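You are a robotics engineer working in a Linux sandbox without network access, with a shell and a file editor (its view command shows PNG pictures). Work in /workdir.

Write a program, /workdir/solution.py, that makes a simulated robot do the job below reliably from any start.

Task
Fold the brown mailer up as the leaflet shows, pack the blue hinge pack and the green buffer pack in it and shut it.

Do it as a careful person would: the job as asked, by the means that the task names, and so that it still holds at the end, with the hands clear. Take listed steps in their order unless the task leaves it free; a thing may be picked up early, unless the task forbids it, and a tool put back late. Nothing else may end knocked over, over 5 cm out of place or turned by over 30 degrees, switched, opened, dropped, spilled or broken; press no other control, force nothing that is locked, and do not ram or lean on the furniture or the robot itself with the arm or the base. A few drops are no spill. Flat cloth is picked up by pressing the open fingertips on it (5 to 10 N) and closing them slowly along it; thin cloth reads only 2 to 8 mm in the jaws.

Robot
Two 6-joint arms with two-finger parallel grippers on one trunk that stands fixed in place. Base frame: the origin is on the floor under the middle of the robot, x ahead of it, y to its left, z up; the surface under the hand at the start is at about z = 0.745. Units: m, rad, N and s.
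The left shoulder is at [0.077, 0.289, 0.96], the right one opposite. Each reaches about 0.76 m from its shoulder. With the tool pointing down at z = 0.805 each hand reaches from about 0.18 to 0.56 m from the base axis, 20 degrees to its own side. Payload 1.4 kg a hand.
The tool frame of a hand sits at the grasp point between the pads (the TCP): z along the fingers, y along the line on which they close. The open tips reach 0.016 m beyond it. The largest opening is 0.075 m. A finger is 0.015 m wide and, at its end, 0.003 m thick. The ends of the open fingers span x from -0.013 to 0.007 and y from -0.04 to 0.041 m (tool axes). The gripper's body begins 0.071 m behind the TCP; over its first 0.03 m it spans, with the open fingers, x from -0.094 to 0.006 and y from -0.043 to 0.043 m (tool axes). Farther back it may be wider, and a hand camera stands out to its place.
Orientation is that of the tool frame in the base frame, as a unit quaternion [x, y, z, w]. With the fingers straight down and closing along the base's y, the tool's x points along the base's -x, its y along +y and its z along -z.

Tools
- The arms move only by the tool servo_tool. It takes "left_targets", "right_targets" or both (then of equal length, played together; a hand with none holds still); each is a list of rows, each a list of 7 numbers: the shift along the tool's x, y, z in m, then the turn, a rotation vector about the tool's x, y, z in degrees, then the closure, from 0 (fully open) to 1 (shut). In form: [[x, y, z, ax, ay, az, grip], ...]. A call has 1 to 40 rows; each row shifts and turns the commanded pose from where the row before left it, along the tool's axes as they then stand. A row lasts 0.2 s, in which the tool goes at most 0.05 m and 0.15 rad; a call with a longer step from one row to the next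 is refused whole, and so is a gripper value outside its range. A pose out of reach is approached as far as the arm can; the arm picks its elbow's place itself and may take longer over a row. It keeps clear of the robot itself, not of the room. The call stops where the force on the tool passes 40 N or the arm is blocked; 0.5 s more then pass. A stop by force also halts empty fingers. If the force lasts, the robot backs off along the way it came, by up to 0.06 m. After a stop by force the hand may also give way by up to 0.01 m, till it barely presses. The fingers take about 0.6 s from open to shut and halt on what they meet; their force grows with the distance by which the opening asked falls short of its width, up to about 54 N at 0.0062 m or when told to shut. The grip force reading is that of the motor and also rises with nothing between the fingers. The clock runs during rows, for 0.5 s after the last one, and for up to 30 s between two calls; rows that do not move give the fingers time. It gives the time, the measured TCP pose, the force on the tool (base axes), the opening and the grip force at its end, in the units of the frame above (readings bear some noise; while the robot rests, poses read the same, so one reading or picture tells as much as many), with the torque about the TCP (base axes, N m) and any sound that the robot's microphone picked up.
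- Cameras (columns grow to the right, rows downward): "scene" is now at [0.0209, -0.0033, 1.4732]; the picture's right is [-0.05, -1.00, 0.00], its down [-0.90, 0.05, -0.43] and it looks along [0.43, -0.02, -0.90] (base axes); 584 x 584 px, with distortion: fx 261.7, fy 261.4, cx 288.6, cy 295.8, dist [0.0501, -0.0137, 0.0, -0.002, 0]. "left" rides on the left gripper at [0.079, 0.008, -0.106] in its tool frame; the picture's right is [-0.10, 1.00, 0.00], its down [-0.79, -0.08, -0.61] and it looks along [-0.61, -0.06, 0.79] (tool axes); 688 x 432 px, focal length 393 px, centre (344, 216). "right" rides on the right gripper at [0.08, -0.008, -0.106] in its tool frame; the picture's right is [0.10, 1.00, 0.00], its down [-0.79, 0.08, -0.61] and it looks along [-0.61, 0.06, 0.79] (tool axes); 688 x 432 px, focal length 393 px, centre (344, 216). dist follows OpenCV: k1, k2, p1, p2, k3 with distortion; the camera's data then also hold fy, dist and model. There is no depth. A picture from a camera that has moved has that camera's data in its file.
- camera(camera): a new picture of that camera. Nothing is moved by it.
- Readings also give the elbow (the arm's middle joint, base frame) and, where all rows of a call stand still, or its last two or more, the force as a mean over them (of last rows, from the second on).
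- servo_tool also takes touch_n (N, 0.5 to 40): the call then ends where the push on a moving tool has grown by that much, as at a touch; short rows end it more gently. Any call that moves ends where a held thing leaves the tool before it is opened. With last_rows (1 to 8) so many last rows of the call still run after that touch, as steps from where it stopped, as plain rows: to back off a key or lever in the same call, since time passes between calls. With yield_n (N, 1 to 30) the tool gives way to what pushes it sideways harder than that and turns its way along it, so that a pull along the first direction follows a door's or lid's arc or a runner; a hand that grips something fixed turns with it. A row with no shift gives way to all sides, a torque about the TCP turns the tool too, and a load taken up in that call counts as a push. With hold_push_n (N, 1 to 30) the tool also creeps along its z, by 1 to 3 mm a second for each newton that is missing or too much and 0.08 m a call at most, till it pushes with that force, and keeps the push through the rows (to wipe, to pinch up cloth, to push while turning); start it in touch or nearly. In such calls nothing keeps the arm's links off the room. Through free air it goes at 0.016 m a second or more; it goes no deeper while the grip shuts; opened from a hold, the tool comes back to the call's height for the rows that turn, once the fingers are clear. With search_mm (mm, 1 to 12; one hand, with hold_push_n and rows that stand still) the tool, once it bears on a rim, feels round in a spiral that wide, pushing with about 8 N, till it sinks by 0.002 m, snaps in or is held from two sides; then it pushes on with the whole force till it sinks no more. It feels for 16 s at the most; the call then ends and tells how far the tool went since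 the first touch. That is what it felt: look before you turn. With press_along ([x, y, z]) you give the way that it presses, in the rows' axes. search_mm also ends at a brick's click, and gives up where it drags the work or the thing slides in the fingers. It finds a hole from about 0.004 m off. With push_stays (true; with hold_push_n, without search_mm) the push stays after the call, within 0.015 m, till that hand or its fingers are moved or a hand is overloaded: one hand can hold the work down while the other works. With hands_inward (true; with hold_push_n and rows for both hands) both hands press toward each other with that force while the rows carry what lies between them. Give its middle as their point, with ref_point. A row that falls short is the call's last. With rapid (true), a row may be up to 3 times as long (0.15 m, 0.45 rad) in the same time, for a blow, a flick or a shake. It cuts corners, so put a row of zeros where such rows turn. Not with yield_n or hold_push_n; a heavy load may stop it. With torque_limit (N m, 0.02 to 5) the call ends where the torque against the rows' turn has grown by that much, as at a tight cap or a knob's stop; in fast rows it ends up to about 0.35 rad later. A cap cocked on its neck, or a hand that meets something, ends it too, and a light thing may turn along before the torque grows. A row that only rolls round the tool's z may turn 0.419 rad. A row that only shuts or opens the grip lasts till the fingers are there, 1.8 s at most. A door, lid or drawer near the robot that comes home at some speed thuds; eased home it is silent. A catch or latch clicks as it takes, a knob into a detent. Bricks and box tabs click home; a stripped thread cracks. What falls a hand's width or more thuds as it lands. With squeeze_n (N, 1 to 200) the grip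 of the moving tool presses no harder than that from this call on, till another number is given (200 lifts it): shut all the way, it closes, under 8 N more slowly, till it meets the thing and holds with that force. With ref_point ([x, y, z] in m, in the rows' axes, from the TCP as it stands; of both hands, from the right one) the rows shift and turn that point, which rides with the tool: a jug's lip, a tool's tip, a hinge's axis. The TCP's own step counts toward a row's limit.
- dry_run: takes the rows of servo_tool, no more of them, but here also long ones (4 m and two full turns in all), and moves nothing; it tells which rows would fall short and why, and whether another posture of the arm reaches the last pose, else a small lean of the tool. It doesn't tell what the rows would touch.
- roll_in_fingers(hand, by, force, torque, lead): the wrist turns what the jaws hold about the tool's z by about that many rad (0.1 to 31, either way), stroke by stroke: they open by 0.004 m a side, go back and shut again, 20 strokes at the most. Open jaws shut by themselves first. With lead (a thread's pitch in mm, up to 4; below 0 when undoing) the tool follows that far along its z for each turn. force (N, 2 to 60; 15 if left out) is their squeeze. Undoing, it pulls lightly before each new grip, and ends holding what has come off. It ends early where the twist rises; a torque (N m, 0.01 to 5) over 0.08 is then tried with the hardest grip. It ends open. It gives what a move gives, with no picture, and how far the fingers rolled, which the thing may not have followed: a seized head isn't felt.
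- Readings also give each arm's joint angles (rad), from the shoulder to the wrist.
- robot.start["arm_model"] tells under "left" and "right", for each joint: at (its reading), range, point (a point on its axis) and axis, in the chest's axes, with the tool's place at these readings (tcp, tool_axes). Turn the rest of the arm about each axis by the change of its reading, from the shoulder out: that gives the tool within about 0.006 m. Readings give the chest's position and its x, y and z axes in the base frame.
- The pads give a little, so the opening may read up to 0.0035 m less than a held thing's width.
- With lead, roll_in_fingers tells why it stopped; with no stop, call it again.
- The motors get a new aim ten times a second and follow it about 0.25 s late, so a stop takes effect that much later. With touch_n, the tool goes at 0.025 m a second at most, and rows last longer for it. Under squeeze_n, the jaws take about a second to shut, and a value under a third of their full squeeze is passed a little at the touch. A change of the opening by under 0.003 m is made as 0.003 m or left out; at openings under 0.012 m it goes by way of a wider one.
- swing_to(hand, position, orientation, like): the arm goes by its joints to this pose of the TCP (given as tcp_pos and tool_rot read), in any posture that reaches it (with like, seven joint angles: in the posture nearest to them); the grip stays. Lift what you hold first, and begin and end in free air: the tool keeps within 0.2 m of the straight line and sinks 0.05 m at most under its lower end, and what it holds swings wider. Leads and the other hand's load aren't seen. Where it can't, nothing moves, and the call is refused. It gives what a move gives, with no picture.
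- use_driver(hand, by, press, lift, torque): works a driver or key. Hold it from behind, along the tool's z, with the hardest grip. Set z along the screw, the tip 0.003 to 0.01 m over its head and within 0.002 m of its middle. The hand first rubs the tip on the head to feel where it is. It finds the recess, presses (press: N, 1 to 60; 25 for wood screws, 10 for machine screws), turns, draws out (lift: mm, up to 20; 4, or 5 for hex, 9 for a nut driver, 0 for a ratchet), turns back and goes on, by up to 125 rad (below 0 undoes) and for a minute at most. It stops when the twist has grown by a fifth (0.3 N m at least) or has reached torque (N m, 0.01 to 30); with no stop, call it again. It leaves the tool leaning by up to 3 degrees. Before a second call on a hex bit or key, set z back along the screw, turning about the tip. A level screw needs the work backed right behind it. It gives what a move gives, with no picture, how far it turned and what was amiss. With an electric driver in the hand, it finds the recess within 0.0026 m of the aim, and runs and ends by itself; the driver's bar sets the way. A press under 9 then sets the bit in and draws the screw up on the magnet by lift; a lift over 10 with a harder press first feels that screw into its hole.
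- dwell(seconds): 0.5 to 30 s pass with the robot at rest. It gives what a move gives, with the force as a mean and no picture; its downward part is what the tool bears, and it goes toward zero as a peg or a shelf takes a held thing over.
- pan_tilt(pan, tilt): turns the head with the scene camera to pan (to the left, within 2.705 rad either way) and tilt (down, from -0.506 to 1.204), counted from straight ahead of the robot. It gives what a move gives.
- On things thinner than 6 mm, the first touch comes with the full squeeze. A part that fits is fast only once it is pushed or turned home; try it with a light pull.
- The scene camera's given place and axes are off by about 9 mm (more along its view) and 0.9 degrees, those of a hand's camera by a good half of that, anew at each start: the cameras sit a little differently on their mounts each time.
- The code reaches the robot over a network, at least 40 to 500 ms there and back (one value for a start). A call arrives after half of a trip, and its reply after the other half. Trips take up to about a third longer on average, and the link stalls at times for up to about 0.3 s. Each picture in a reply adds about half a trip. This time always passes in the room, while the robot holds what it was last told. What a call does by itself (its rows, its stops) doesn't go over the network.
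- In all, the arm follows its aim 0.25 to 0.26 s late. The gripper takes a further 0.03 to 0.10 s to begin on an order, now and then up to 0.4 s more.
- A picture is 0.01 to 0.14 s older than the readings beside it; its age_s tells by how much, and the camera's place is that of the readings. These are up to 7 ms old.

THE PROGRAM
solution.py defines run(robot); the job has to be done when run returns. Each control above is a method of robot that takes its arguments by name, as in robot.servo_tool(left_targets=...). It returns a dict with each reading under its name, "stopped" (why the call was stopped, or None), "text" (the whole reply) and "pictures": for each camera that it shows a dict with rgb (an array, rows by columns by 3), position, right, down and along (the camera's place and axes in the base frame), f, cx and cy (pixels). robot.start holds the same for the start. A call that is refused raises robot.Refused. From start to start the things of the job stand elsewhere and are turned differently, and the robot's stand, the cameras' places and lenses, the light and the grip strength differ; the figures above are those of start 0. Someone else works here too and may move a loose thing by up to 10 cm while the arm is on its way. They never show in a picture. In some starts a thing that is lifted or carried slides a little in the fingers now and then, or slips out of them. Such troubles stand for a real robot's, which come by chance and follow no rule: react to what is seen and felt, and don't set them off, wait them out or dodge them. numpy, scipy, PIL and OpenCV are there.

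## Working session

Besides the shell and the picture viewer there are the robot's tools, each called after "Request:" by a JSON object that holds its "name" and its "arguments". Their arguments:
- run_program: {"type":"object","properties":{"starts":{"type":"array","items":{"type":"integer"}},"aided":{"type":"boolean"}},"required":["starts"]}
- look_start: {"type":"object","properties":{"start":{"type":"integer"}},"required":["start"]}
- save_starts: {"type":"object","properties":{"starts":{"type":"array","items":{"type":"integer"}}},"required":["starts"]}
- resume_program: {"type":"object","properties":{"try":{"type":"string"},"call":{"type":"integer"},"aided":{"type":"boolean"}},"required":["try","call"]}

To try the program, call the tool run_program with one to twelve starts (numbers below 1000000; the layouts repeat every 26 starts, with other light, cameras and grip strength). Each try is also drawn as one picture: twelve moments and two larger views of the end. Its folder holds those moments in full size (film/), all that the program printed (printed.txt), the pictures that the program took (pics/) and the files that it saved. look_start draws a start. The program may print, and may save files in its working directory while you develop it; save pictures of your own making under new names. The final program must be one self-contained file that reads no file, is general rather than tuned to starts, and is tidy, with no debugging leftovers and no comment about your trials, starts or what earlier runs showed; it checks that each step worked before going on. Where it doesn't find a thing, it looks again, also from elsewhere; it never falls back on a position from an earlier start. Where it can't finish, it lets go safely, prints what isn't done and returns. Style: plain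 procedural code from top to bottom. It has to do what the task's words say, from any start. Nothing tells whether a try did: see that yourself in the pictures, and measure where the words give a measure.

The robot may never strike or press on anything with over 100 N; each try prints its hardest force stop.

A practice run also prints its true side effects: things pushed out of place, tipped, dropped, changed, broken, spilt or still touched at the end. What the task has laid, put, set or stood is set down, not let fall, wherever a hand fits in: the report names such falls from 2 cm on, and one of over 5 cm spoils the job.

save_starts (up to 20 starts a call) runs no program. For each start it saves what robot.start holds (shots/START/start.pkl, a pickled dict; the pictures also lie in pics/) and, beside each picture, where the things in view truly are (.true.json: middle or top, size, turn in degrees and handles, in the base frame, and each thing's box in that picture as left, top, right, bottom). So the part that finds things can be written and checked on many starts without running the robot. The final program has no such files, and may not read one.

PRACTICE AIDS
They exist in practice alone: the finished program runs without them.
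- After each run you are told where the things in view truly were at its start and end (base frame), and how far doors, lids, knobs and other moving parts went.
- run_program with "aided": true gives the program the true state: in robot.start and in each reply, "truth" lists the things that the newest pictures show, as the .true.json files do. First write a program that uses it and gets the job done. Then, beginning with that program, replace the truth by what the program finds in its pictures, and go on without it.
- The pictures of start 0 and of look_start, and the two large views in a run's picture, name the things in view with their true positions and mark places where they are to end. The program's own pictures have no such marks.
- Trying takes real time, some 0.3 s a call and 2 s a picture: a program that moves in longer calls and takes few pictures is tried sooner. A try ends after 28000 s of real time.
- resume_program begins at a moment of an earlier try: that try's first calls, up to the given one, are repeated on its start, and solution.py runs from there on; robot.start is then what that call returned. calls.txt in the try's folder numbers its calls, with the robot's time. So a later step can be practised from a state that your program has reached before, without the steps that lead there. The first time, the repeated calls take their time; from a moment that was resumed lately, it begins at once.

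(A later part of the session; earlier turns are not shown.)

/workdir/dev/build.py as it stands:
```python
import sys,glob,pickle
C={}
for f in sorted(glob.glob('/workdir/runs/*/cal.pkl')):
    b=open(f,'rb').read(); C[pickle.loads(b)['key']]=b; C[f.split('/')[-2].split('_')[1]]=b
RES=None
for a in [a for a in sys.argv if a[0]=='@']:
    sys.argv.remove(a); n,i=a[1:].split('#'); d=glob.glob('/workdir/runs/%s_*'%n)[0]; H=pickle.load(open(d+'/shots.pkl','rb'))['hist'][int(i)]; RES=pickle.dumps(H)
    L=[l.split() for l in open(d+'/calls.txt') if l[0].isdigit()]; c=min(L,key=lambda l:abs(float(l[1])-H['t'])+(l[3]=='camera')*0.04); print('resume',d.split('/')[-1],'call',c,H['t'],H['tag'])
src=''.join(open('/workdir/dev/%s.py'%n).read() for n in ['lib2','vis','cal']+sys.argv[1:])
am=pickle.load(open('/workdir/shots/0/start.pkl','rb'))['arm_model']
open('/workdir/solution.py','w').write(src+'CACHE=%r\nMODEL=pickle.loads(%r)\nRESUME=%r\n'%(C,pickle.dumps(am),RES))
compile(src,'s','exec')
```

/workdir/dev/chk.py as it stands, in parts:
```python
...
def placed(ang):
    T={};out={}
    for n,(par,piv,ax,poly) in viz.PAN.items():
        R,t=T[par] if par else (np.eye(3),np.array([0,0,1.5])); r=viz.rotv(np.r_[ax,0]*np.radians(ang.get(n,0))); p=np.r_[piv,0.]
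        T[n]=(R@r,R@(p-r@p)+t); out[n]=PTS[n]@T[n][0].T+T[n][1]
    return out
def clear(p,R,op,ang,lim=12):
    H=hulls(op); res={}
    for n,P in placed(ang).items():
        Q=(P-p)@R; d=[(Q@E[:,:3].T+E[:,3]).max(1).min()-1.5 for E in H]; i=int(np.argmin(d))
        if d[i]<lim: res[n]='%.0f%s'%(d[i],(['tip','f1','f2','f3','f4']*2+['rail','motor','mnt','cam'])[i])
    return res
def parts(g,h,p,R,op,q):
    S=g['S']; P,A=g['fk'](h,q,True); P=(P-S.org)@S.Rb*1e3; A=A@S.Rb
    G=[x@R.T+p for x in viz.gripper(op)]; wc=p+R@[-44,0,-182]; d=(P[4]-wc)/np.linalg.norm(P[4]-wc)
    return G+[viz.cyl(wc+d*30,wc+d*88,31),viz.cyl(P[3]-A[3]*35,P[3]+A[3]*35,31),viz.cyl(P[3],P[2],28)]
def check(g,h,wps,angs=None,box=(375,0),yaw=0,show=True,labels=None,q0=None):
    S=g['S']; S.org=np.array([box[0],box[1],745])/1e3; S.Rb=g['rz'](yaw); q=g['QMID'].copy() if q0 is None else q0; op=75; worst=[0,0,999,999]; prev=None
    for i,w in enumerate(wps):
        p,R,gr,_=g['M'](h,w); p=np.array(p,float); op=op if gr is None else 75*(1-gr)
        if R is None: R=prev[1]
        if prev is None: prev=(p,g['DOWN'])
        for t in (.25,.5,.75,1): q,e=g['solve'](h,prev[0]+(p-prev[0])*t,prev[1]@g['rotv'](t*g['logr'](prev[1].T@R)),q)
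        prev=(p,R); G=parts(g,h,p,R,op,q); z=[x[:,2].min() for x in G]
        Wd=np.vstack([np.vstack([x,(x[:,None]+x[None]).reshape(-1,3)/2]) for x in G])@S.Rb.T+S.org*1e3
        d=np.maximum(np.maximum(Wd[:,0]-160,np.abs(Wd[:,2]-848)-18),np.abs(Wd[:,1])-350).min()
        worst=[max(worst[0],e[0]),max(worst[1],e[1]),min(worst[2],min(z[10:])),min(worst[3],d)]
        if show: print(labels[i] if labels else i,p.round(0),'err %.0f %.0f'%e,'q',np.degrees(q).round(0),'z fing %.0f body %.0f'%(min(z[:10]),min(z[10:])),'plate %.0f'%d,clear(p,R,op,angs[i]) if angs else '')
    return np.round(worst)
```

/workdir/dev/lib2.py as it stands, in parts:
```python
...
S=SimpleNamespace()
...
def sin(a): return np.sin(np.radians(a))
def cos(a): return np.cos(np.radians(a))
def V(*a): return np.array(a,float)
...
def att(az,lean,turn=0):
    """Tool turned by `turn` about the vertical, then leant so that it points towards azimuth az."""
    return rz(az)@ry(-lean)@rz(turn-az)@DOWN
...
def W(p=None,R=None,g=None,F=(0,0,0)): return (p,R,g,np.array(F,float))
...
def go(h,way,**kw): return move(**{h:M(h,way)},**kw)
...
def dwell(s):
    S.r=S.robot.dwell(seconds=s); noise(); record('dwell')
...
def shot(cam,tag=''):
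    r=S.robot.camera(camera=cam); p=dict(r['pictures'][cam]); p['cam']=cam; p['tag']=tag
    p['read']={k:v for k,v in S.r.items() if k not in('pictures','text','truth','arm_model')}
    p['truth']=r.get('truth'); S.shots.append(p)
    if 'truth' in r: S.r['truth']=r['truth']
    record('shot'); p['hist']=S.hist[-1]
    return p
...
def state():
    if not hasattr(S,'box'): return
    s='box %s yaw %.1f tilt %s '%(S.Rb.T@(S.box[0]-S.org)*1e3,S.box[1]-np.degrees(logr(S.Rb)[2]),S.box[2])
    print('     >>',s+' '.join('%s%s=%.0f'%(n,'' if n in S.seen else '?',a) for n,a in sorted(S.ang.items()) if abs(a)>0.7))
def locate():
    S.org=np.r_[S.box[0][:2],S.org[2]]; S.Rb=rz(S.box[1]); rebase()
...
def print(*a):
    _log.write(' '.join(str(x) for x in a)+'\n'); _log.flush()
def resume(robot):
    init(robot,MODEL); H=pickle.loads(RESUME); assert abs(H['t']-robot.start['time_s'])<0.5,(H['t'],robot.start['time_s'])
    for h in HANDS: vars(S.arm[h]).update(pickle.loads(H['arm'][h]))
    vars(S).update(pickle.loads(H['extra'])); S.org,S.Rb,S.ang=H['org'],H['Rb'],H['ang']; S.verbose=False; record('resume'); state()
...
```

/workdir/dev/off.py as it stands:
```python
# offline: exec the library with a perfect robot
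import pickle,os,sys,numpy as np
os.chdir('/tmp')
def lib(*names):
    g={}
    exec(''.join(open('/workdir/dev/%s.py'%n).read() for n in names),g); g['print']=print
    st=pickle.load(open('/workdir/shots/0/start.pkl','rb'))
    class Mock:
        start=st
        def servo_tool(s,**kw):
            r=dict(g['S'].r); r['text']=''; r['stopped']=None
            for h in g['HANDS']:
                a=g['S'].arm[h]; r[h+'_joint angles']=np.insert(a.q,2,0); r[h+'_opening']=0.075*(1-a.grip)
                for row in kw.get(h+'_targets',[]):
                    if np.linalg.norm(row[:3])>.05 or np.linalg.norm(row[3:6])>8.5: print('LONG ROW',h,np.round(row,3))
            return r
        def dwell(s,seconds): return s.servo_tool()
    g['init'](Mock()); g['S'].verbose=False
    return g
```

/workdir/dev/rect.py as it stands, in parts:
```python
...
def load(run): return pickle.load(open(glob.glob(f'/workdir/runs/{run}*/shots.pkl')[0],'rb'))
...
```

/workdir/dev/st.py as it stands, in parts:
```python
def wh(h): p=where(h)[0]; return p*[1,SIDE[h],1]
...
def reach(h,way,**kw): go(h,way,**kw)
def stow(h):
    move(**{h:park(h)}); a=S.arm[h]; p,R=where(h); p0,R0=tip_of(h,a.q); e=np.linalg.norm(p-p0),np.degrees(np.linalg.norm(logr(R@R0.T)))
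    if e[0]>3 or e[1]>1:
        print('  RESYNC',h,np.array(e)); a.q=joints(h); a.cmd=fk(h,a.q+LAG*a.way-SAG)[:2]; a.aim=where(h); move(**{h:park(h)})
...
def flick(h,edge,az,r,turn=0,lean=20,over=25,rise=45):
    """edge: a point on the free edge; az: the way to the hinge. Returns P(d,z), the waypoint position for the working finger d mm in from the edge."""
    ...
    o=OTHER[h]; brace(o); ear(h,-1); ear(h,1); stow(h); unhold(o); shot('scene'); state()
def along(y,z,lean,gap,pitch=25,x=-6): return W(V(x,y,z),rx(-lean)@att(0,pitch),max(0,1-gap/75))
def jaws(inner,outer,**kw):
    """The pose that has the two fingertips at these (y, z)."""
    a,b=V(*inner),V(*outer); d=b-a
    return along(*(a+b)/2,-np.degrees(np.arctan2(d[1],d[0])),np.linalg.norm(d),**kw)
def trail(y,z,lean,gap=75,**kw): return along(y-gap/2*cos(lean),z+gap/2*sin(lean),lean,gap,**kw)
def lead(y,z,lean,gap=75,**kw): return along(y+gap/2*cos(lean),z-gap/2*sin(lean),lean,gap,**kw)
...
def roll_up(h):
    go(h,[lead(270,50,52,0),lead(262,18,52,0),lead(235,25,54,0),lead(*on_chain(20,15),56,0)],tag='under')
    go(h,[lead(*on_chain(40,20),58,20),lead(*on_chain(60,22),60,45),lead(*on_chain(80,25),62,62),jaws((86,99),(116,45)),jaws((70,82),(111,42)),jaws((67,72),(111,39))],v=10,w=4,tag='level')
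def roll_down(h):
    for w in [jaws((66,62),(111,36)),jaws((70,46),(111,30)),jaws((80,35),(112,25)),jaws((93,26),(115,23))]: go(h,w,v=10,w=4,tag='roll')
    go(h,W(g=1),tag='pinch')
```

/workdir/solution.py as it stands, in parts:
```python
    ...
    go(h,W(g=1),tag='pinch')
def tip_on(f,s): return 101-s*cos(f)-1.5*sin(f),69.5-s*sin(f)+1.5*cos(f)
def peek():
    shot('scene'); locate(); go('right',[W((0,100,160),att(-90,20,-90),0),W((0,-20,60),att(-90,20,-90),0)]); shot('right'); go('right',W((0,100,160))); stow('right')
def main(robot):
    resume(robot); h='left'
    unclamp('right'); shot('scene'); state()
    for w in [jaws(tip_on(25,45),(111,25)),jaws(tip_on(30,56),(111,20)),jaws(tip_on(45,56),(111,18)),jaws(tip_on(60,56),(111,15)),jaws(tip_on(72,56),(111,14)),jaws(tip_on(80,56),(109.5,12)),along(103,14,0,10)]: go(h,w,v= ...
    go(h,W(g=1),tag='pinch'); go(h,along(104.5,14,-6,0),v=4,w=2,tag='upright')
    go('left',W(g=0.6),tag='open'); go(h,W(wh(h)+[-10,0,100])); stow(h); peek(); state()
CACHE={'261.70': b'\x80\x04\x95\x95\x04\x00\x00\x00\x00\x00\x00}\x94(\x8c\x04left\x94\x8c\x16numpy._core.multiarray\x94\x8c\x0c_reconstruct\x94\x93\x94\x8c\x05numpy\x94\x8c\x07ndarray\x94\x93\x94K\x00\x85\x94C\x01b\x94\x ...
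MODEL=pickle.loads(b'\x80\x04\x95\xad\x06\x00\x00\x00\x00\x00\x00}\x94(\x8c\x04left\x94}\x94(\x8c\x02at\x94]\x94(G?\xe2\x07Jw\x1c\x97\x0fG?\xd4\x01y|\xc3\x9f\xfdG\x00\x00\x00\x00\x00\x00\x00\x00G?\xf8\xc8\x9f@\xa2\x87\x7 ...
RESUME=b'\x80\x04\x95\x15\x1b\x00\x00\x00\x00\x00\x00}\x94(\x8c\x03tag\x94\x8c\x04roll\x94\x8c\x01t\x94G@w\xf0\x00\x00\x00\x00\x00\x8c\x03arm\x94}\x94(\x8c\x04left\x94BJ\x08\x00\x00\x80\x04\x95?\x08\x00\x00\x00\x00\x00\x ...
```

Request:
{"name": "resume_program", "arguments": {"try": "038_start2", "call": 138, "aided": true}}

```text
start 2: the program ran to its end; ended at 423 s after 21 calls; force stops 0; side effects: none; picture: runs/041_start2/film.png
truly, at the start (base frame, m): brown mailer middle [0.375, -0.025, 0.746], turned -90.0 degrees; blue hinge pack middle [0.44, 0.312, 0.755], turned 83.0 degrees; brown mailer inside top [0.379, -0.025, 0.748], turned -90.0 degrees; green buffer pack middle [0.389, -0.379, 0.754], turned -79.0 degrees; brown mailer left front ear middle [0.276, 0.11, 0.746], turned to -0.0 degrees (shut 90.0, open 0.0); brown mailer right front ear middle [0.276, -0.16, 0.746], turned to -0.0 degrees (shut 90.0, open 0.0); brown mailer front wall middle [0.275, -0.025, 0.746], turned to 0.0 degrees (shut 90.0, open 0.0); brown mailer left outer wall middle [0.375, 0.117, 0.746], turned to 0.0 degrees (shut 90.0, open 0.0); brown mailer right outer wall middle [0.375, -0.167, 0.746], turned to 0.0 degrees (shut 90.0, open 0.0); brown mailer right wall top middle [0.375, -0.205, 0.746], turned to 0.0 degrees (shut 90.0, open 0.0); brown mailer left wall top middle [0.375, 0.155, 0.746], turned to 0.0 degrees (shut 90.0, open 0.0); brown mailer right inner wall middle [0.375, -0.242, 0.746], turned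 to 0.0 degrees (shut 90.0, open 0.0); brown mailer left inner wall middle [0.375, 0.192, 0.746], turned to 0.0 degrees (shut 90.0, open 0.0); brown mailer right back ear middle [0.474, -0.16, 0.746], turned to 0.0 degrees (shut 90.0, open 0.0); brown mailer left back ear middle [0.474, 0.11, 0.746], turned to 0.0 degrees (shut 90.0, open 0.0); brown mailer back wall middle [0.476, -0.025, 0.746], turned to -0.0 degrees (shut 90.0, open 0.0)
truly, at the end (base frame, m): brown mailer middle [0.406, -0.044, 0.746], turned -91.0 degrees; blue hinge pack middle [0.439, 0.317, 0.755], turned 82.0 degrees; brown mailer inside top [0.41, -0.044, 0.748], turned -91.0 degrees; green buffer pack middle [0.389, -0.379, 0.754], turned -79.0 degrees; brown mailer right inner wall middle [0.402, -0.26, 0.747], turned to 0.2 degrees (shut 90.0, open 0.0); brown mailer right wall top middle [0.403, -0.224, 0.747], turned to 0.3 degrees (shut 90.0, open 0.0); brown mailer right front ear middle [0.362, -0.159, 0.782], turned to 67.9 degrees (shut 90.0, open 0.0); brown mailer right outer wall middle [0.403, -0.186, 0.747], turned to 0.0 degrees (shut 90.0, open 0.0); brown mailer right lid wing middle [0.484, -0.168, 0.88], turned to 0.0 degrees (shut 90.0, open 0.0); brown mailer right back ear middle [0.446, -0.161, 0.782], turned to 67.3 degrees (shut 90.0, open 0.0); brown mailer left wall top middle [0.408, 0.061, 0.816], turned to 73.8 degrees (shut 90.0, open 0.0); brown mailer left front ear middle [0.368, 0.062, 0.782], turned to 89.6 degrees (shut 90.0, open 0.0); brown mailer left lid wing middle [0.49, 0.077, 0.88], turned to -1.4 degrees (shut 90.0, open 0.0); brown mailer left outer wall middle [0.408, 0.065, 0.781], turned to 89.8 degrees (shut 90.0, open 0.0); brown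 mailer left inner wall middle [0.408, 0.058, 0.783], turned to 105.4 degrees (shut 90.0, open 0.0); brown mailer front wall middle [0.336, -0.042, 0.78], turned to 84.3 degrees (shut 90.0, open 0.0)
truly, parts that move: brown mailer left front ear turns from 90 (shut) to 0 (open) degrees: -0 at the start, -0 to 90 on the way, 89.6 at the end; brown mailer right front ear turns from 90 (shut) to 0 (open) degrees: -0 at the start, -0 to 68.2 on the way, 67.9 at the end; brown mailer front wall turns from 90 (shut) to 0 (open) degrees: 0 at the start, 0 to 84.4 on the way, 84.3 at the end; brown mailer left outer wall turns from 90 (shut) to 0 (open) degrees: 0 at the start, 0 to 90.3 on the way, 89.8 at the end; brown mailer right outer wall turns from 90 (shut) to 0 (open) degrees: 0 at the start, -0.2 to 0.4 on the way, 0 at the end; brown mailer right wall top turns from 90 (shut) to 0 (open) degrees: 0 at the start, 0 to 0.3 on the way, 0.3 at the end; brown mailer left wall top turns from 90 (shut) to 0 (open) degrees: 0 at the start, 0 to 87.7 on the way, 73.8 at the end; brown mailer right inner wall turns from 90 (shut) to 0 (open) degrees: 0 at the start, 0 to 0.2 on the way, 0.2 at the end
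```

```bash
cd /workdir; dev/l.sh; python3 - <<'E'
import cv2,numpy as np,glob
f=sorted(glob.glob('runs/041*/pics/*right.png')); im=cv2.imread(f[0]); cv2.imwrite('/tmp/m.png',cv2.resize((255*(im/255)**0.7).astype('uint8'),None,fx=2,fy=2,interpolation=cv2.INTER_CUBIC))
E
```

```text
== /workdir/runs/041_start2
 RESYNC right [3.7 0.9] | B=86 box=2 -4 0 0 0 lO=87 lT=71 rbe=67
#5 roll t=394 l at [-1 82 46] err [5 -3 7] 2 F [0 1 -2] op 58 | box=2 -5 0 0 0 lI=38 lO=89 lT=74
#6 roll t=395 l at [-1 77 37] err [5 -4 6] 2 F [-1 1 -0] op 64 | lI=42 lO=87 lT=78
#7 roll t=396 l at [0 79 32] err [6 -6 8] 2 F [-2 1 0] op 52 | box=2 -6 0 0 0 lI=50 lT=82
#8 roll t=397 l at [0 82 28] err [6 -9 9] 2 F [-2 -1 2] op 40 | box=2 -9 0 0 0 lI=61 lT=84
#9 roll t=398 l at [0 86 24] err [6 -10 9] 3 F [-2 1 1] op 29 | B=84 box=3 -9 0 0 0 lI=70 lO=89 lT=88
#10 roll t=399 l at [0 90 23] err [6 -10 10] 3 F [1 -1 1] op 20 | box=3 -10 0 1 0 lI=83 lT=84
#11 roll t=401 l at [2 92 25] err [8 -11 11] 3 F [0 1 4] op 13 | box=4 -11 0 0 0 lI=103 lT=71
#12 pinch t=402 l at [2 94 25] err [8 -9 11] 3 F [-1 0 4] op 8 | box=4 -12 5 0 2 lI=108
#13 upright t=403 l at [5 90 25] err [11 -15 11] 4 F [-1 3 3] op 8 | box=7 -15 0 0 0 lT=73
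#14 open t=404 l at [1 96 22] err [7 -8 8] 2 F [0 0 1] op 30 | lI=106 | box=0 0 0 0 0
```

View /tmp/m.png

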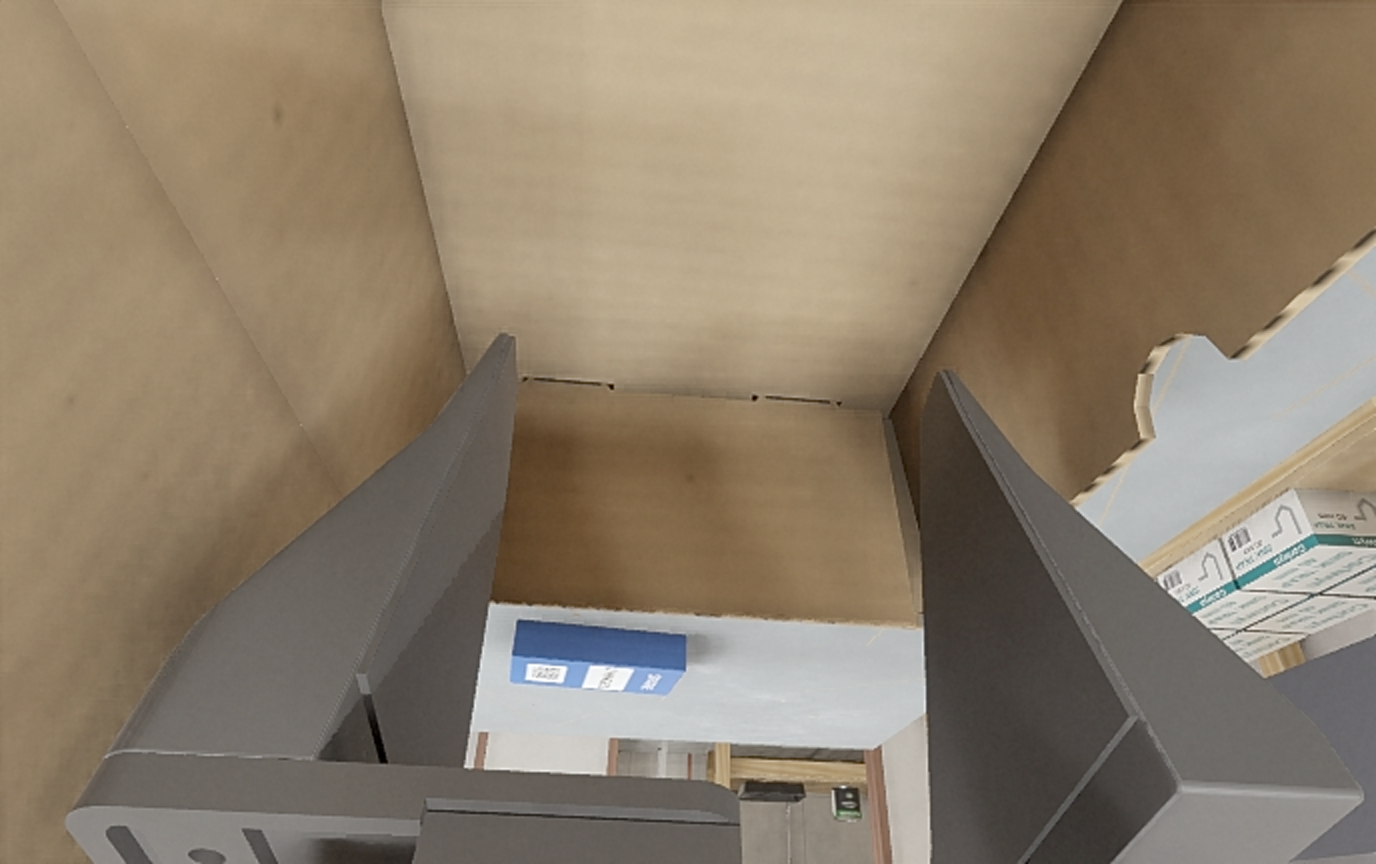

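```bash
cd /workdir; cat > dev/e14.py <<'E'
def peek():
    shot('scene'); locate(); go('right',[W((0,100,160),att(-90,20,-90),0),W((0,-20,60),att(-90,20,-90),0)]); shot('right'); go('right',W((0,100,160))); stow('right')
def main(robot):
    resume(robot); h='left'; shot('scene'); locate(); R=att(0,0,-90)
    go(h,[W((0,103,130),R,0.6),W((0,103,85))]); go(h,W((0,103,73)),v=4,tag='touch')
    for f in (8,16,24,32): go(h,W((0,103,72),F=(0,0,-f)),v=4,tag='press'); dwell(1)
    go(h,[W((0,103,72)),W((0,103,130))],tag='up'); stow(h); peek(); state()
E
python3 dev/build.py st e14 @041#-1
```

```text
resume 041_start2 call ['159', '422.7', 's', 'servo_tool'] 422.7 
```

Request:
{"name": "resume_program", "arguments": {"try": "041_start2", "call": 159, "aided": true}}

```text
start 2: the program ran to its end; ended at 461 s after 19 calls; force stops 0; side effects: none; picture: runs/042_start2/film.png
truly, at the start (base frame, m): brown mailer middle [0.375, -0.025, 0.746], turned -90.0 degrees; blue hinge pack middle [0.44, 0.312, 0.755], turned 83.0 degrees; brown mailer inside top [0.379, -0.025, 0.748], turned -90.0 degrees; green buffer pack middle [0.389, -0.379, 0.754], turned -79.0 degrees; brown mailer left front ear middle [0.276, 0.11, 0.746], turned to -0.0 degrees (shut 90.0, open 0.0); brown mailer right front ear middle [0.276, -0.16, 0.746], turned to -0.0 degrees (shut 90.0, open 0.0); brown mailer front wall middle [0.275, -0.025, 0.746], turned to 0.0 degrees (shut 90.0, open 0.0); brown mailer left outer wall middle [0.375, 0.117, 0.746], turned to 0.0 degrees (shut 90.0, open 0.0); brown mailer right outer wall middle [0.375, -0.167, 0.746], turned to 0.0 degrees (shut 90.0, open 0.0); brown mailer right wall top middle [0.375, -0.205, 0.746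], turned to 0.0 degrees (shut 90.0, open 0.0); brown mailer left wall top middle [0.375, 0.155, 0.746], turned to 0.0 degrees (shut 90.0, open 0.0); brown mailer right inner wall middle [0.375, -0.242, 0.746], turned to 0.0 degrees (shut 90.0, open 0.0); brown mailer left inner wall middle [0.375, 0.192, 0.746], turned to 0.0 degrees (shut 90.0, open 0.0); brown mailer right back ear middle [0.474, -0.16, 0.746], turned to 0.0 degrees (shut 90.0, open 0.0); brown mailer left back ear middle [0.474, 0.11, 0.746], turned to 0.0 degrees (shut 90.0, open 0.0); brown mailer back wall middle [0.476, -0.025, 0.746], turned to -0.0 degrees (shut 90.0, open 0.0)
truly, at the end (base frame, m): brown mailer middle [0.411, -0.043, 0.746], turned -89.0 degrees; blue hinge pack middle [0.439, 0.317, 0.755], turned 82.0 degrees; brown mailer inside top [0.415, -0.043, 0.748], turned -89.0 degrees; green buffer pack middle [0.389, -0.379, 0.754], turned -79.0 degrees; brown mailer right inner wall middle [0.416, -0.26, 0.747], turned to -0.0 degrees (shut 90.0, open 0.0); brown mailer right wall top middle [0.415, -0.223, 0.747], turned to -0.0 degrees (shut 90.0, open 0.0); brown mailer right front ear middle [0.373, -0.161, 0.78], turned to 67.9 degrees (shut 90.0, open 0.0); brown mailer right outer wall middle [0.414, -0.186, 0.747], turned to 0.0 degrees (shut 90.0, open 0.0); brown mailer right lid wing middle [0.488, -0.164, 0.88], turned to 0.0 degrees (shut 90.0, open 0.0); brown mailer right back ear middle [0.454, -0.159, 0.78], turned to 67.3 degrees (shut 90.0, open 0.0); brown mailer left lid wing middle [0.483, 0.081, 0.88], turned to -1.4 degrees (shut 90.0, open 0.0); brown mailer left wall top middle [0.408, 0.062, 0.814], turned to 91.6 degrees (shut 90.0, open 0.0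); brown mailer left front ear middle [0.371, 0.061, 0.78], turned to 89.6 degrees (shut 90.0, open 0.0); brown mailer left outer wall middle [0.408, 0.065, 0.781], turned to 89.6 degrees (shut 90.0, open 0.0); brown mailer front wall middle [0.343, -0.045, 0.78], turned to 87.7 degrees (shut 90.0, open 0.0); brown mailer left inner wall middle [0.408, 0.058, 0.781], turned to 87.8 degrees (shut 90.0, open 0.0)
truly, parts that move: brown mailer left front ear turns from 90 (shut) to 0 (open) degrees: -0 at the start, -0 to 90 on the way, 89.6 at the end; brown mailer right front ear turns from 90 (shut) to 0 (open) degrees: -0 at the start, -0 to 68.2 on the way, 67.9 at the end; brown mailer front wall turns from 90 (shut) to 0 (open) degrees: 0 at the start, 0 to 87.7 on the way, 87.7 at the end; brown mailer left outer wall turns from 90 (shut) to 0 (open) degrees: 0 at the start, 0 to 90.3 on the way, 89.6 at the end; brown mailer right outer wall turns from 90 (shut) to 0 (open) degrees: 0 at the start, -0.2 to 0.4 on the way, 0 at the end; brown mailer right wall top turns from 90 (shut) to 0 (open) degrees: 0 at the start, 0 to 0.3 on the way, -0 at the end; brown mailer left wall top turns from 90 (shut) to 0 (open) degrees: 0 at the start, 0 to 91.6 on the way, 91.6 at the end; brown mailer right inner wall turns from 90 (shut) to 0 (open) degrees: 0 at the start, 0 to 0.2 on the way, -0 at the end
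```

```bash
cd /workdir; dev/l.sh; python3 - <<'E'
import cv2,numpy as np,glob
o=[]
for r in ('041','042'):
  f=sorted(glob.glob('runs/%s*/pics/*right.png'%r)); im=cv2.imread(f[0])[160:240,230:460]; o.append(cv2.resize((255*(im/255)**0.7).astype('uint8'),None,fx=5,fy=5,interpolation=cv2.INTER_CUBIC))
cv2.imwrite('/tmp/m.png',np.vstack(o))
E
```

```text
== /workdir/runs/042_start2
#3 touch t=429 l at [-1 101 74] err [-1 -2 1] 0 F [1 -1 1] op 30
 TEXT ['heard: click click']
#4 press t=430 l at [-2 100 72] err [-2 -3 0] 1 F [-2 1 9] op 30 | F=86 lI=98 lT=81
#6 press t=433 l at [-2 101 71] err [-2 -2 -1] 1 F [1 0 18] op 30 | B=86 F=88 Lid=-2 lI=90 lT=89
#8 press t=435 l at [-3 100 70] err [-3 -3 -2] 1 F [0 0 24] op 30 | box=0 0 1 0 0 lI=88 lT=91
#10 press t=438 l at [-6 102 64] err [-6 -1 -8] 1 F [0 0 31] op 30
#12 up t=442 l at [0 102 132] err [0 -1 2] 0 F [1 -1 -1] op 30 | box=0 0 0 0 0
 RESYNC left [4.1 0.8]
 TEXT ['the right forearm leant on something up to 5 N']
 TEXT ['the right forearm leant on something up to 4 N'] | box=5 1 0 2 0
```

View /tmp/m.png

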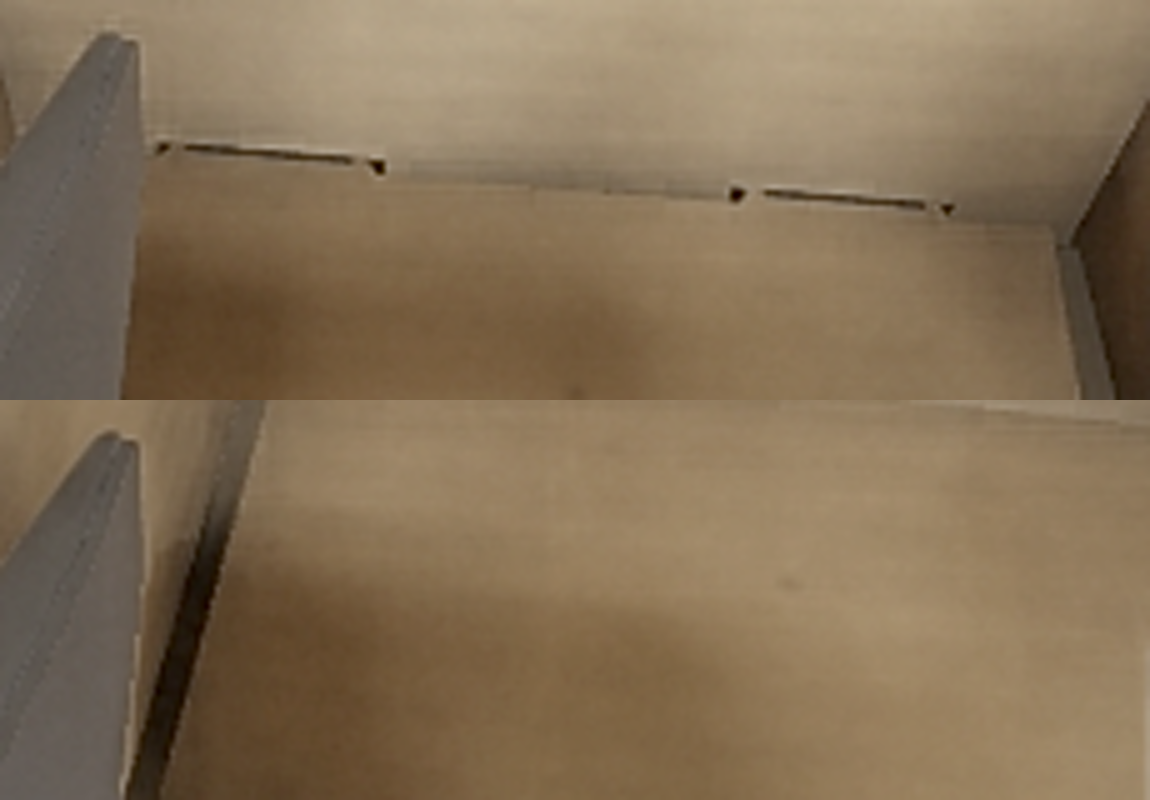

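```bash
cd /workdir; cat dev/hist.py; python3 - <<'E'
import pickle,numpy as np,glob
np.set_printoptions(precision=0,suppress=True)
for r in ('041','042'):
  H=pickle.load(open(glob.glob('runs/%s*/shots.pkl'%r)[0],'rb'))['hist']
  for i,h in list(enumerate(H))[-6:]: print(r,i,h['tag'],h['t'],h['aim']['right'],h['hand']['right'][0][0],np.degrees(pickle.loads(h['arm']['right'])['q']),h['F']['right'])
E
python3 dev/viz.py 042 -4
```

```text
import pickle,numpy as np,sys,glob
np.set_printoptions(precision=1,suppress=True,linewidth=200)
d=sorted(glob.glob('/workdir/runs/'+('' if sys.argv[1]=='last' else sys.argv[1])+'*'))[-1]; D=pickle.load(open(d+'/shots.pkl','rb'))
for i,H in list(enumerate(D['hist']))[int(sys.argv[2]):int(sys.argv[3])]:
    print(i,H['tag'],*[x for h in ('left','right') for x in (h[0],H['hand'][h][0][0],H.get('aim',{}).get(h,''),H.get('F',{}).get(h,''))],(H['Rb'].T@(H['box'][0]-H['org'])*1e3),' '.join('%s=%.0f'%(n,a) for n,a in H['ang'].items() if abs(a)>2))
041 16  409.7 [-118. -371.  185.] [-119. -372.  186.] [-20.   5. 108.  70.  90. -21.] [-0.8, 0.3, -0.4]
041 17 shot 409.7 [-118. -371.  185.] [-119. -372.  186.] [-20.   5. 108.  70.  90. -21.] [-0.8, 0.3, -0.4]
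041 18  415.9 [ 0. 20. 60.] [-3. 22. 59.] [ 35.  40.  87.  43.  74. -53.] [-2.2, -1.7, 0.7]
041 19 shot 415.9 [ 0. 20. 60.] [-3. 22. 59.] [ 35.  40.  87.  43.  74. -53.] [-2.2, -1.7, 0.7]
041 20  418.3 [   0. -100.  160.] [ -1. -99. 160.] [ 21.  23.  91.  62.  71. -69.] [0.0, 0.0, 0.4]
041 21  422.7 [-123. -360.  185.] [-124. -360.  183.] [-20.   5. 108.  70.  90. -21.] [-1.0, 1.2, -0.9]
042 14  447.7 [-123. -360.  185.] [-123. -361.  183.] [-20.   5. 108.  70.  90. -21.] [-1.5, 0.1, -0.7]
042 15 shot 447.7 [-123. -360.  185.] [-123. -361.  183.] [-20.   5. 108.  70.  90. -21.] [-1.5, 0.1, -0.7]
042 16  453.9 [ 0. 20. 60.] [16. 31. 77.] [ 35.  40.  87.  43.  74. -53.] [-1.3, -2.1, 1.6]
042 17 shot 453.9 [ 0. 20. 60.] [16. 31. 77.] [ 35.  40.  87.  43.  74. -53.] [-1.3, -2.1, 1.6]
042 18  456.3 [   0. -100.  160.] [  -2. -100.  159.] [ 21.  23.  91.  62.  71. -69.] [1.9, 1.1, 0.0]
042 19  460.7 [-123. -360.  185.] [-124. -359.  183.] [-20.   5. 108.  70.  90. -21.] [-1.1, 1.5, 0.6]
```

View /tmp/m.png

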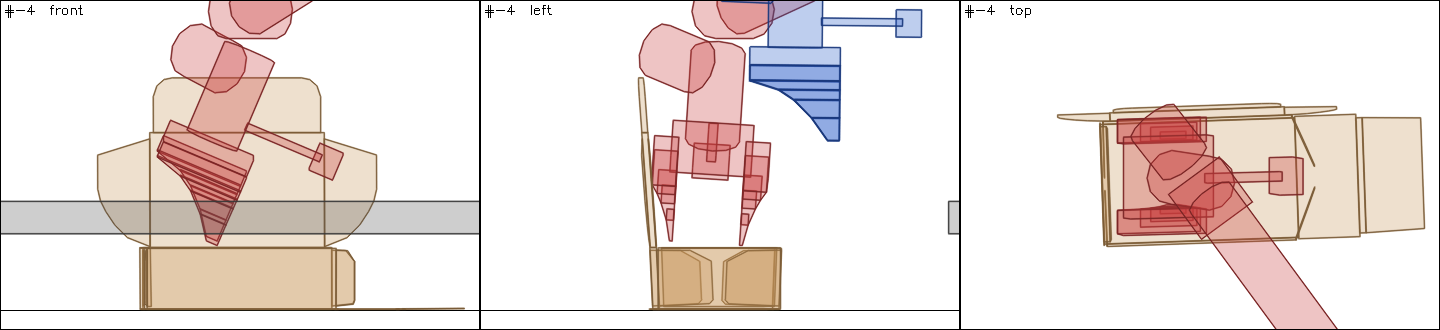

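```bash
cd /workdir; python3 - <<'E'
s=open('dev/chk.py').read()
s=s.replace("def parts(","""def clear2(G,ang,lim=12):
    res={}; names=['tip','f1','f2','f3','f4']*2+['rail','motor','mnt','cam','WRIST','WRIST2','ARM']; H=[ConvexHull(x).equations for x in G]
    for n,P in placed(ang).items():
        d=[(P@E[:,:3].T+E[:,3]).max(1).min()-1.5 for E in H]; i=int(np.argmin(d))
        if d[i]<lim: res[n]='%.0f%s'%(d[i],names[i])
    return res
def parts(""").replace("clear(p,R,op,angs[i]) if angs else ''","clear2(G,angs if isinstance(angs,dict) else angs[i]) if angs else ''")
open('dev/chk.py','w').write(s)
s=open('dev/st.py').read()
a=s.index('def roll_down(')
s=s[:a]+'''def tip_on(f,s): return 101-s*cos(f)-1.5*sin(f),69.5-s*sin(f)+1.5*cos(f)
def down(w,f): return w[:3]+(V(0,0,-f),)
def crease_top(h):
    go(h,[jaws((66,62),(111,36)),jaws((68,52),(111,32))],v=10,w=4,tag='roll')
    go(h,[jaws((76,66),(112,28)),lead(84,66,60,56),down(lead(84,60,60,56),8),down(lead(84,60,60,56),22)],v=6,w=3,tag='press'); dwell(10); state()
    go(h,lead(80,62,55,54),v=6,tag='eased')
def roll_down(h):
    go(h,[jaws(tip_on(25,45),(111,25)),jaws(tip_on(30,56),(111,20)),jaws(tip_on(45,56),(111,18)),jaws(tip_on(60,56),(111,15)),jaws(tip_on(72,56),(111,14))],v=8,w=3,tag='roll')
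    for w in [jaws(tip_on(80,56),(109.5,12)),along(103,14,0,10)]: go(h,w,v=8,w=3,tag='roll')
    go(h,W(g=1),tag='pinch'); go(h,along(104.5,14,-6,0),v=4,w=2,tag='upright')
    go(h,W(g=0.6),tag='open'); go(h,W(wh(h)+[-10,0,100]))
def seat(h):
    go(h,[W((0,103,130),att(0,10,-90),0.6),W((0,103,85))]); go(h,[W((0,103,73)),W((0,103,72),F=(0,0,-22))],v=4,tag='seat'); dwell(2); go(h,[W((0,103,72)),W((0,103,130))],tag='up')
def grip_wall(h):
    reach(h,[along(104.5,130,0,30),along(104.5,45,0,30)]); go(h,W(g=1),tag='wall'); go(h,down(along(104.5,45,0,0),14),v=4,tag='held')
def free_wall(h):
    p=wh(h); go(h,W(p)); go(h,W(g=0.6)); go(h,W(p+[-20,0,100])); stow(h)
def lift_chain(h):
    for k in range(5):
        P,z0=flick(h,(0,248),-90,110,rise=32)
        go(h,[trail(180,70,20,pitch=0,x=0),trail(150,95,25,pitch=15),trail(130,105,30,pitch=20)],tag='bent'); dwell(2)
        go(h,[trail(190,112,30,pitch=15),trail(275,112,35,pitch=10)],tag='around'); shot('scene'); state(); c=h[0]
        if 2*S.ang[c+'O']+S.ang[c+'T']>25: break
'''
open('dev/st.py','w').write(s)
E
cat > dev/e14.py <<'E'
def main(robot):
    resume(robot); h='right'; o='left'; shot('scene'); locate(); grip_wall(o); shot('scene'); locate()
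    lift_chain(h); roll_up(h); crease_top(h); roll_down(h); stow(h); free_wall(o); shot('scene'); locate(); seat(h); stow(h); shot('scene'); state()
E
python3 - <<'E'
import sys; sys.path.insert(0,'/workdir/dev')
import off,chk,numpy as np
g=off.lib('lib2','vis','cal','st'); W=g['W']; att=g['att']; al=g['along']
ang=dict(F=88,B=90,lfe=90,lbe=90,rfe=72,rbe=72,lO=90,lT=90,lI=90)
for box in ((408,-100),(408,0),(408,125)):
    print(box); chk.check(g,'left',[al(104.5,130,0,30),al(104.5,45,0,30),W((0,103,130),att(0,10,-90),0.6),W((0,103,73),att(0,10,-90),0.6),W((0,42,130),g['BRACE'],0.3),W((0,42,3),g['BRACE'],0.3),W((0,92,70),att(-90,50,90),0)],ang,box=box)
E
python3 dev/build.py st e14 @042#13
```

```text
(408, -100)
0 [ -6. 104. 130.] err 0 0 q [ 44.  31.  86.  45. 107.  41.] z fing 127 body 195 plate 100 {'Tuck': '1f3'}
1 [ -6. 104.  45.] err 0 0 q [ 44.  38.  96.  28. 107.  41.] z fing 42 body 110 plate 93 {'Lid': '2f3', 'lO': '10tip', 'lT': '10tip', 'lI': '10tip', 'lW': '2f3'}
2 [  0. 103. 130.] err 0 0 q [ 47.  44.  64.  65.  97. -43.] z fing 127 body 204 plate 186 {}
3 [  0. 103.  73.] err 0 0 q [ 47.  47.  72.  54.  97. -43.] z fing 70 body 147 plate 178 {'Tuck': '10WRIST', 'lfe': '6tip', 'lbe': '12tip', 'lO': '-1tip', 'lT': '-1tip', 'lI': '-1tip'}
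4 [  0.  42. 130.] err 0 0 q [ 41.  39.  74.  46.  68. -45.] z fing 127 body 182 plate 195 {'Lid': '7f3', 'Tuck': '7f3', 'lW': '11f3'}
5 [ 0. 42.  3.] err 0 0 q [ 41.  50.  86.  24.  68. -45.] z fing 0 body 55 plate 174 {'base': '-2tip', 'F': '8f3', 'B': '7f3', 'Lid': '-12WRIST', 'Tuck': '-13WRIST', 'lT': '10f4', 'lI': '10f4', 'lW': '11f4'}
6 [ 0. 92. 70.] err 0 4 q [ 21.  41. 111.   8.  44. 116.] z fing 40 body 51 plate 180 {'lfe': '-3tip', 'lbe': '-2tip', 'lO': '-4tip', 'lT': '-4tip', 'lI': '-3tip', 'lW': '0f4'}
(408, 0)
0 [ -6. 104. 130.] err 0 0 q [ 33.  17. 106.  35. 103.  30.] z fing 127 body 195 plate 100 {'Tuck': '1f3'}
1 [ -6. 104.  45.] err 0 0 q [ 33.  26. 116.  17. 103.  30.] z fing 42 body 110 plate 93 {'Lid': '2f3', 'lO': '10tip', 'lT': '10tip', 'lI': '10tip', 'lW': '2f3'}
2 [  0. 103. 130.] err 0 0 q [ 37.  28.  91.  53.  96. -53.] z fing 127 body 204 plate 186 {}
3 [  0. 103.  73.] err 0 0 q [ 37.  32.  98.  42.  96. -53.] z fing 70 body 147 plate 177 {'Tuck': '6WRIST', 'lfe': '6tip', 'lbe': '12tip', 'lO': '-1tip', 'lT': '-1tip', 'lI': '-1tip'}
4 [  0.  42. 130.] err 0 0 q [ 31.  27.  93.  44.  64. -56.] z fing 127 body 182 plate 195 {'Lid': '7f3', 'Tuck': '7f3', 'lW': '11f3'}
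5 [ 0. 42.  3.] err 0 0 q [ 31.  40. 104.  20.  64. -56.] z fing 0 body 55 plate 186 {'base': '-2tip', 'F': '8f3', 'B': '7f3', 'Lid': '-18WRIST', 'Tuck': '-18WRIST', 'lT': '10f4', 'lI': '10f4', 'lW': '4WRIST'}
6 [ 0. 92. 70.] err 0 0 q [  7.  38. 117.  17.  40. 100.] z fing 40 body 51 plate 184 {'lfe': '-3tip', 'lbe': '-2tip', 'lO': '-4tip', 'lT': '-4tip', 'lI': '-3tip', 'lW': '0f4'}
(408, 125)
0 [ -6. 104. 130.] err 0 0 q [ 13.   6. 120.  29.  95.  12.] z fing 127 body 195 plate 100 {'Tuck': '1f3'}
1 [ -6. 104.  45.] err 0 0 q [ 13.  17. 130.   9.  95.  12.] z fing 42 body 110 plate 93 {'Lid': '2f3', 'Tuck': '12WRIST', 'lO': '10tip', 'lT': '10tip', 'lI': '10tip', 'lW': '2f3'}
2 [  0. 103. 130.] err 0 0 q [ 20.  15. 109.  47.  93. -70.] z fing 127 body 204 plate 186 {}
3 [  0. 103.  73.] err 0 0 q [ 20.  21. 116.  34.  93. -70.] z fing 70 body 147 plate 180 {'Tuck': '3WRIST', 'lfe': '6tip', 'lbe': '12tip', 'lO': '-1tip', 'lT': '-1tip', 'lI': '-1tip'}
4 [  0.  42. 130.] err 0 0 q [ 13.  20. 103.  50.  61. -75.] z fing 127 body 182 plate 195 {'Lid': '7f3', 'Tuck': '7f3', 'lW': '11f3'}
5 [ 0. 42.  3.] err 0 0 q [ 13.  34. 114.  24.  61. -75.] z fing 0 body 55 plate 195 {'base': '-2tip', 'F': '8f3', 'B': '7f3', 'Lid': '-23WRIST', 'Tuck': '-21WRIST', 'lT': '10f4', 'lI': '10f4', 'lW': '-15WRIST'}
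6 [ 0. 92. 70.] err 0 0 q [-14.  44. 106.  46.  42.  69.] z fing 40 body 51 plate 175 {'lfe': '-3tip', 'lbe': '-2tip', 'lO': '-4tip', 'lT': '-4tip', 'lI': '-3tip', 'lW': '0f4'}
resume 042_start2 call ['172', '446.9', 's', 'servo_tool'] 446.9 
```

```bash
cd /workdir; sed -i 's/def along(y,z,lean,gap,pitch=25,x=-6)/def along(y,z,lean,gap,pitch=28,x=-14)/; s/W((0,103,130),att(0,10,-90),0.6)/W((0,103,130),att(0,22,-90),1)/' dev/st.py; python3 dev/build.py st e14 @042#13
```

```text
resume 042_start2 call ['172', '446.9', 's', 'servo_tool'] 446.9 
```

Request:
{"name": "resume_program", "arguments": {"try": "042_start2", "call": 172, "aided": true}}

```text
start 2: the program ran to its end; ended at 558 s after 52 calls; force stops 0; side effects: none; picture: runs/043_start2/film.png
truly, at the start (base frame, m): brown mailer middle [0.375, -0.025, 0.746], turned -90.0 degrees; blue hinge pack middle [0.44, 0.312, 0.755], turned 83.0 degrees; brown mailer inside top [0.379, -0.025, 0.748], turned -90.0 degrees; green buffer pack middle [0.389, -0.379, 0.754], turned -79.0 degrees; brown mailer left front ear middle [0.276, 0.11, 0.746], turned to -0.0 degrees (shut 90.0, open 0.0); brown mailer right front ear middle [0.276, -0.16, 0.746], turned to -0.0 degrees (shut 90.0, open 0.0); brown mailer front wall middle [0.275, -0.025, 0.746], turned to 0.0 degrees (shut 90.0, open 0.0); brown mailer left outer wall middle [0.375, 0.117, 0.746], turned to 0.0 degrees (shut 90.0, open 0.0); brown mailer right outer wall middle [0.375, -0.167, 0.746], turned to 0.0 degrees (shut 90.0, open 0.0); brown mailer right wall top middle [0.375, -0.205, 0.746], turned to 0.0 degrees (shut 90.0, open 0.0); brown mailer left wall top middle [0.375, 0.155, 0.746], turned to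 0.0 degrees (shut 90.0, open 0.0); brown mailer right inner wall middle [0.375, -0.242, 0.746], turned to 0.0 degrees (shut 90.0, open 0.0); brown mailer left inner wall middle [0.375, 0.192, 0.746], turned to 0.0 degrees (shut 90.0, open 0.0); brown mailer right back ear middle [0.474, -0.16, 0.746], turned to 0.0 degrees (shut 90.0, open 0.0); brown mailer left back ear middle [0.474, 0.11, 0.746], turned to 0.0 degrees (shut 90.0, open 0.0); brown mailer back wall middle [0.476, -0.025, 0.746], turned to -0.0 degrees (shut 90.0, open 0.0)
truly, at the end (base frame, m): brown mailer middle [0.432, -0.068, 0.746], turned -92.0 degrees; blue hinge pack middle [0.439, 0.317, 0.755], turned 82.0 degrees; brown mailer inside top [0.436, -0.069, 0.748], turned -92.0 degrees; green buffer pack middle [0.389, -0.379, 0.754], turned -79.0 degrees; brown mailer right inner wall middle [0.427, -0.224, 0.781], turned to 36.6 degrees (shut 90.0, open 0.0); brown mailer right front ear middle [0.386, -0.188, 0.78], turned to 56.9 degrees (shut 90.0, open 0.0); brown mailer right wall top middle [0.427, -0.245, 0.751], turned to 89.8 degrees (shut 90.0, open 0.0); brown mailer right lid wing middle [0.486, -0.189, 0.881], turned to 29.1 degrees (shut 90.0, open 0.0); brown mailer right outer wall middle [0.428, -0.211, 0.747], turned to 0.7 degrees (shut 90.0, open 0.0); brown mailer right back ear middle [0.467, -0.183, 0.78], turned to 74.3 degrees (shut 90.0, open 0.0); brown mailer front wall middle [0.365, -0.066, 0.78], turned to 88.9 degrees (shut 90.0, open 0.0); brown mailer tuck flap middle [0.505, -0.071, 0.975], turned to 0.0 degrees (shut 90.0, open 0.0); brown mailer lid middle [0.502, -0.071, 0.879], turned to -0.7 degrees (shut 90.0, open 0.0); brown mailer left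 wall top middle [0.435, 0.037, 0.814], turned to 91.6 degrees (shut 90.0, open 0.0); brown mailer left lid wing middle [0.506, 0.052, 0.88], turned to -1.3 degrees (shut 90.0, open 0.0); brown mailer left outer wall middle [0.435, 0.04, 0.781], turned to 89.6 degrees (shut 90.0, open 0.0)
truly, parts that move: brown mailer left front ear turns from 90 (shut) to 0 (open) degrees: -0 at the start, -0 to 90 on the way, 89.6 at the end; brown mailer right front ear turns from 90 (shut) to 0 (open) degrees: -0 at the start, -0 to 110.8 on the way, 56.9 at the end; brown mailer front wall turns from 90 (shut) to 0 (open) degrees: 0 at the start, 0 to 91.1 on the way, 88.9 at the end; brown mailer left outer wall turns from 90 (shut) to 0 (open) degrees: 0 at the start, 0 to 90.4 on the way, 89.6 at the end; brown mailer right outer wall turns from 90 (shut) to 0 (open) degrees: 0 at the start, -4.1 to 11.6 on the way, 0.7 at the end; brown mailer right wall top turns from 90 (shut) to 0 (open) degrees: 0 at the start, 0 to 155.1 on the way, 89.8 at the end; brown mailer left wall top turns from 90 (shut) to 0 (open) degrees: 0 at the start, 0 to 93.1 on the way, 91.6 at the end; brown mailer right inner wall turns from 90 (shut) to 0 (open) degrees: 0 at the start, 0 to 74.5 on the way, 36.6 at the end
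```

```bash
cd /workdir; dev/l.sh
```

```text
== /workdir/runs/043_start2
#3 wall t=453 l at [-16 104 46] err [-2 0 1] 0 F [-1 0 1] op 9 | box=0 -1 1 0 0
#4 held t=454 l at [-19 105 43] err [-5 1 -2] 1 F [-1 0 16] op 9
flick right (0 248) z0 1.0 err [-1.3 -19.5 -1.7] | box=-0 1 1 0 0 rI=13 rO=11 rT=14
#12 bent t=467 r at [-17 -97 122] err [-3 1 -2] 0 F [2 0 -0] op 75 | box=6 3 3 2 2 rO=-1 rW=25
#14 around t=472 r at [-16 -244 131] err [-2 0 -2] 0 F [-1 1 0] op 75 | Lid=0 box=5 3 3 2 1 rI=2 rT=16
flick right (0 248) z0 1.5 err [-1. -2. -2.] | box=4 3 4 2 2 rI=9 rO=12 rT=28 rW=27
#22 bent t=484 r at [-15 -97 124] err [-1 1 -0] 0 F [3 1 -0] op 75 | box=5 4 2 2 1 rO=-2 rW=29
#24 around t=488 r at [-15 -245 132] err [-1 -1 -2] 0 F [-1 1 -0] op 75 | rI=3 rT=38
#26 under t=491 r at [-16 -205 42] err [-2 -1 -2] 0 F [0 -2 -1] op 0 | box=4 4 1 2 0 rI=6 rO=3 rT=45
#27 level t=496 r at [-12 -89 57] err [2 0 2] 1 F [0 -2 -1] op 56 | rI=11 rT=140 rbe=88 rfe=88
#28 roll t=498 r at [-12 -87 45] err [2 3 3] 1 F [-1 -1 2] op 47 | rO=0 rT=146
#29 press t=502 r at [-17 -98 31] err [-3 0 -5] 1 F [1 2 23] op 56 | box=4 4 0 2 0 rI=21 rT=155 rbe=110 rfe=110 | box=4 4 0 1 0 rI=23
 STOP stopped in row 4 (right hand): the held thing left the tool; the commanded pose is now the measured one
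#31 eased t=515 r at [-11 -94 40] err [0 0 0] 0 F [0 0 -1] op 56 | F=91 box=6 4 1 2 0
#32 roll t=519 r at [-11 -90 15] err [3 7 -0] 1 F [-2 1 2] op 28 | box=5 3 1 1 0 rT=153
#33 roll t=521 r at [-10 -90 14] err [4 10 1] 2 F [1 3 0] op 20 | box=4 2 1 1 0 rI=33 rO=-2 rT=145 rbe=104 rfe=104
#34 roll t=522 r at [-9 -95 14] err [5 8 -0] 1 F [-1 0 1] op 10 | box=4 1 2 1 1 rI=37 rT=142 rbe=102 rfe=102
#35 pinch t=523 r at [-12 -100 12] err [2 3 -2] 2 F [-1 -1 2] op 2 | box=2 2 1 0 0 rI=71 rT=109 rbe=93 rfe=93
#36 upright t=524 r at [-10 -98 15] err [4 6 1] 2 F [-3 -4 4] op 3 | box=3 4 2 1 1 rI=74 rO=-4 rT=106 rfe=91
#37 open t=526 r at [-12 -93 14] err [2 11 -0] 2 F [-2 1 2] op 29 | box=1 -2 3 0 1 rI=64 rT=116 rbe=95 rfe=95
 RESYNC right [2.5 1.8]
 RESYNC left [16.9 12.1]
#48 seat t=548 r at [-71 -109 13] err [-71 -6 -59] 16 F [0 0 6] op 0 | B=89 F=89 box=-27 -10 3 -3 1 rI=37 rO=1 rT=92 rbe=74 rfe=56
#50 up t=553 r at [0 -98 134] err [0 5 4] 1 F [0 0 -2] op 0 | box=-27 -10 0 -3 0
```

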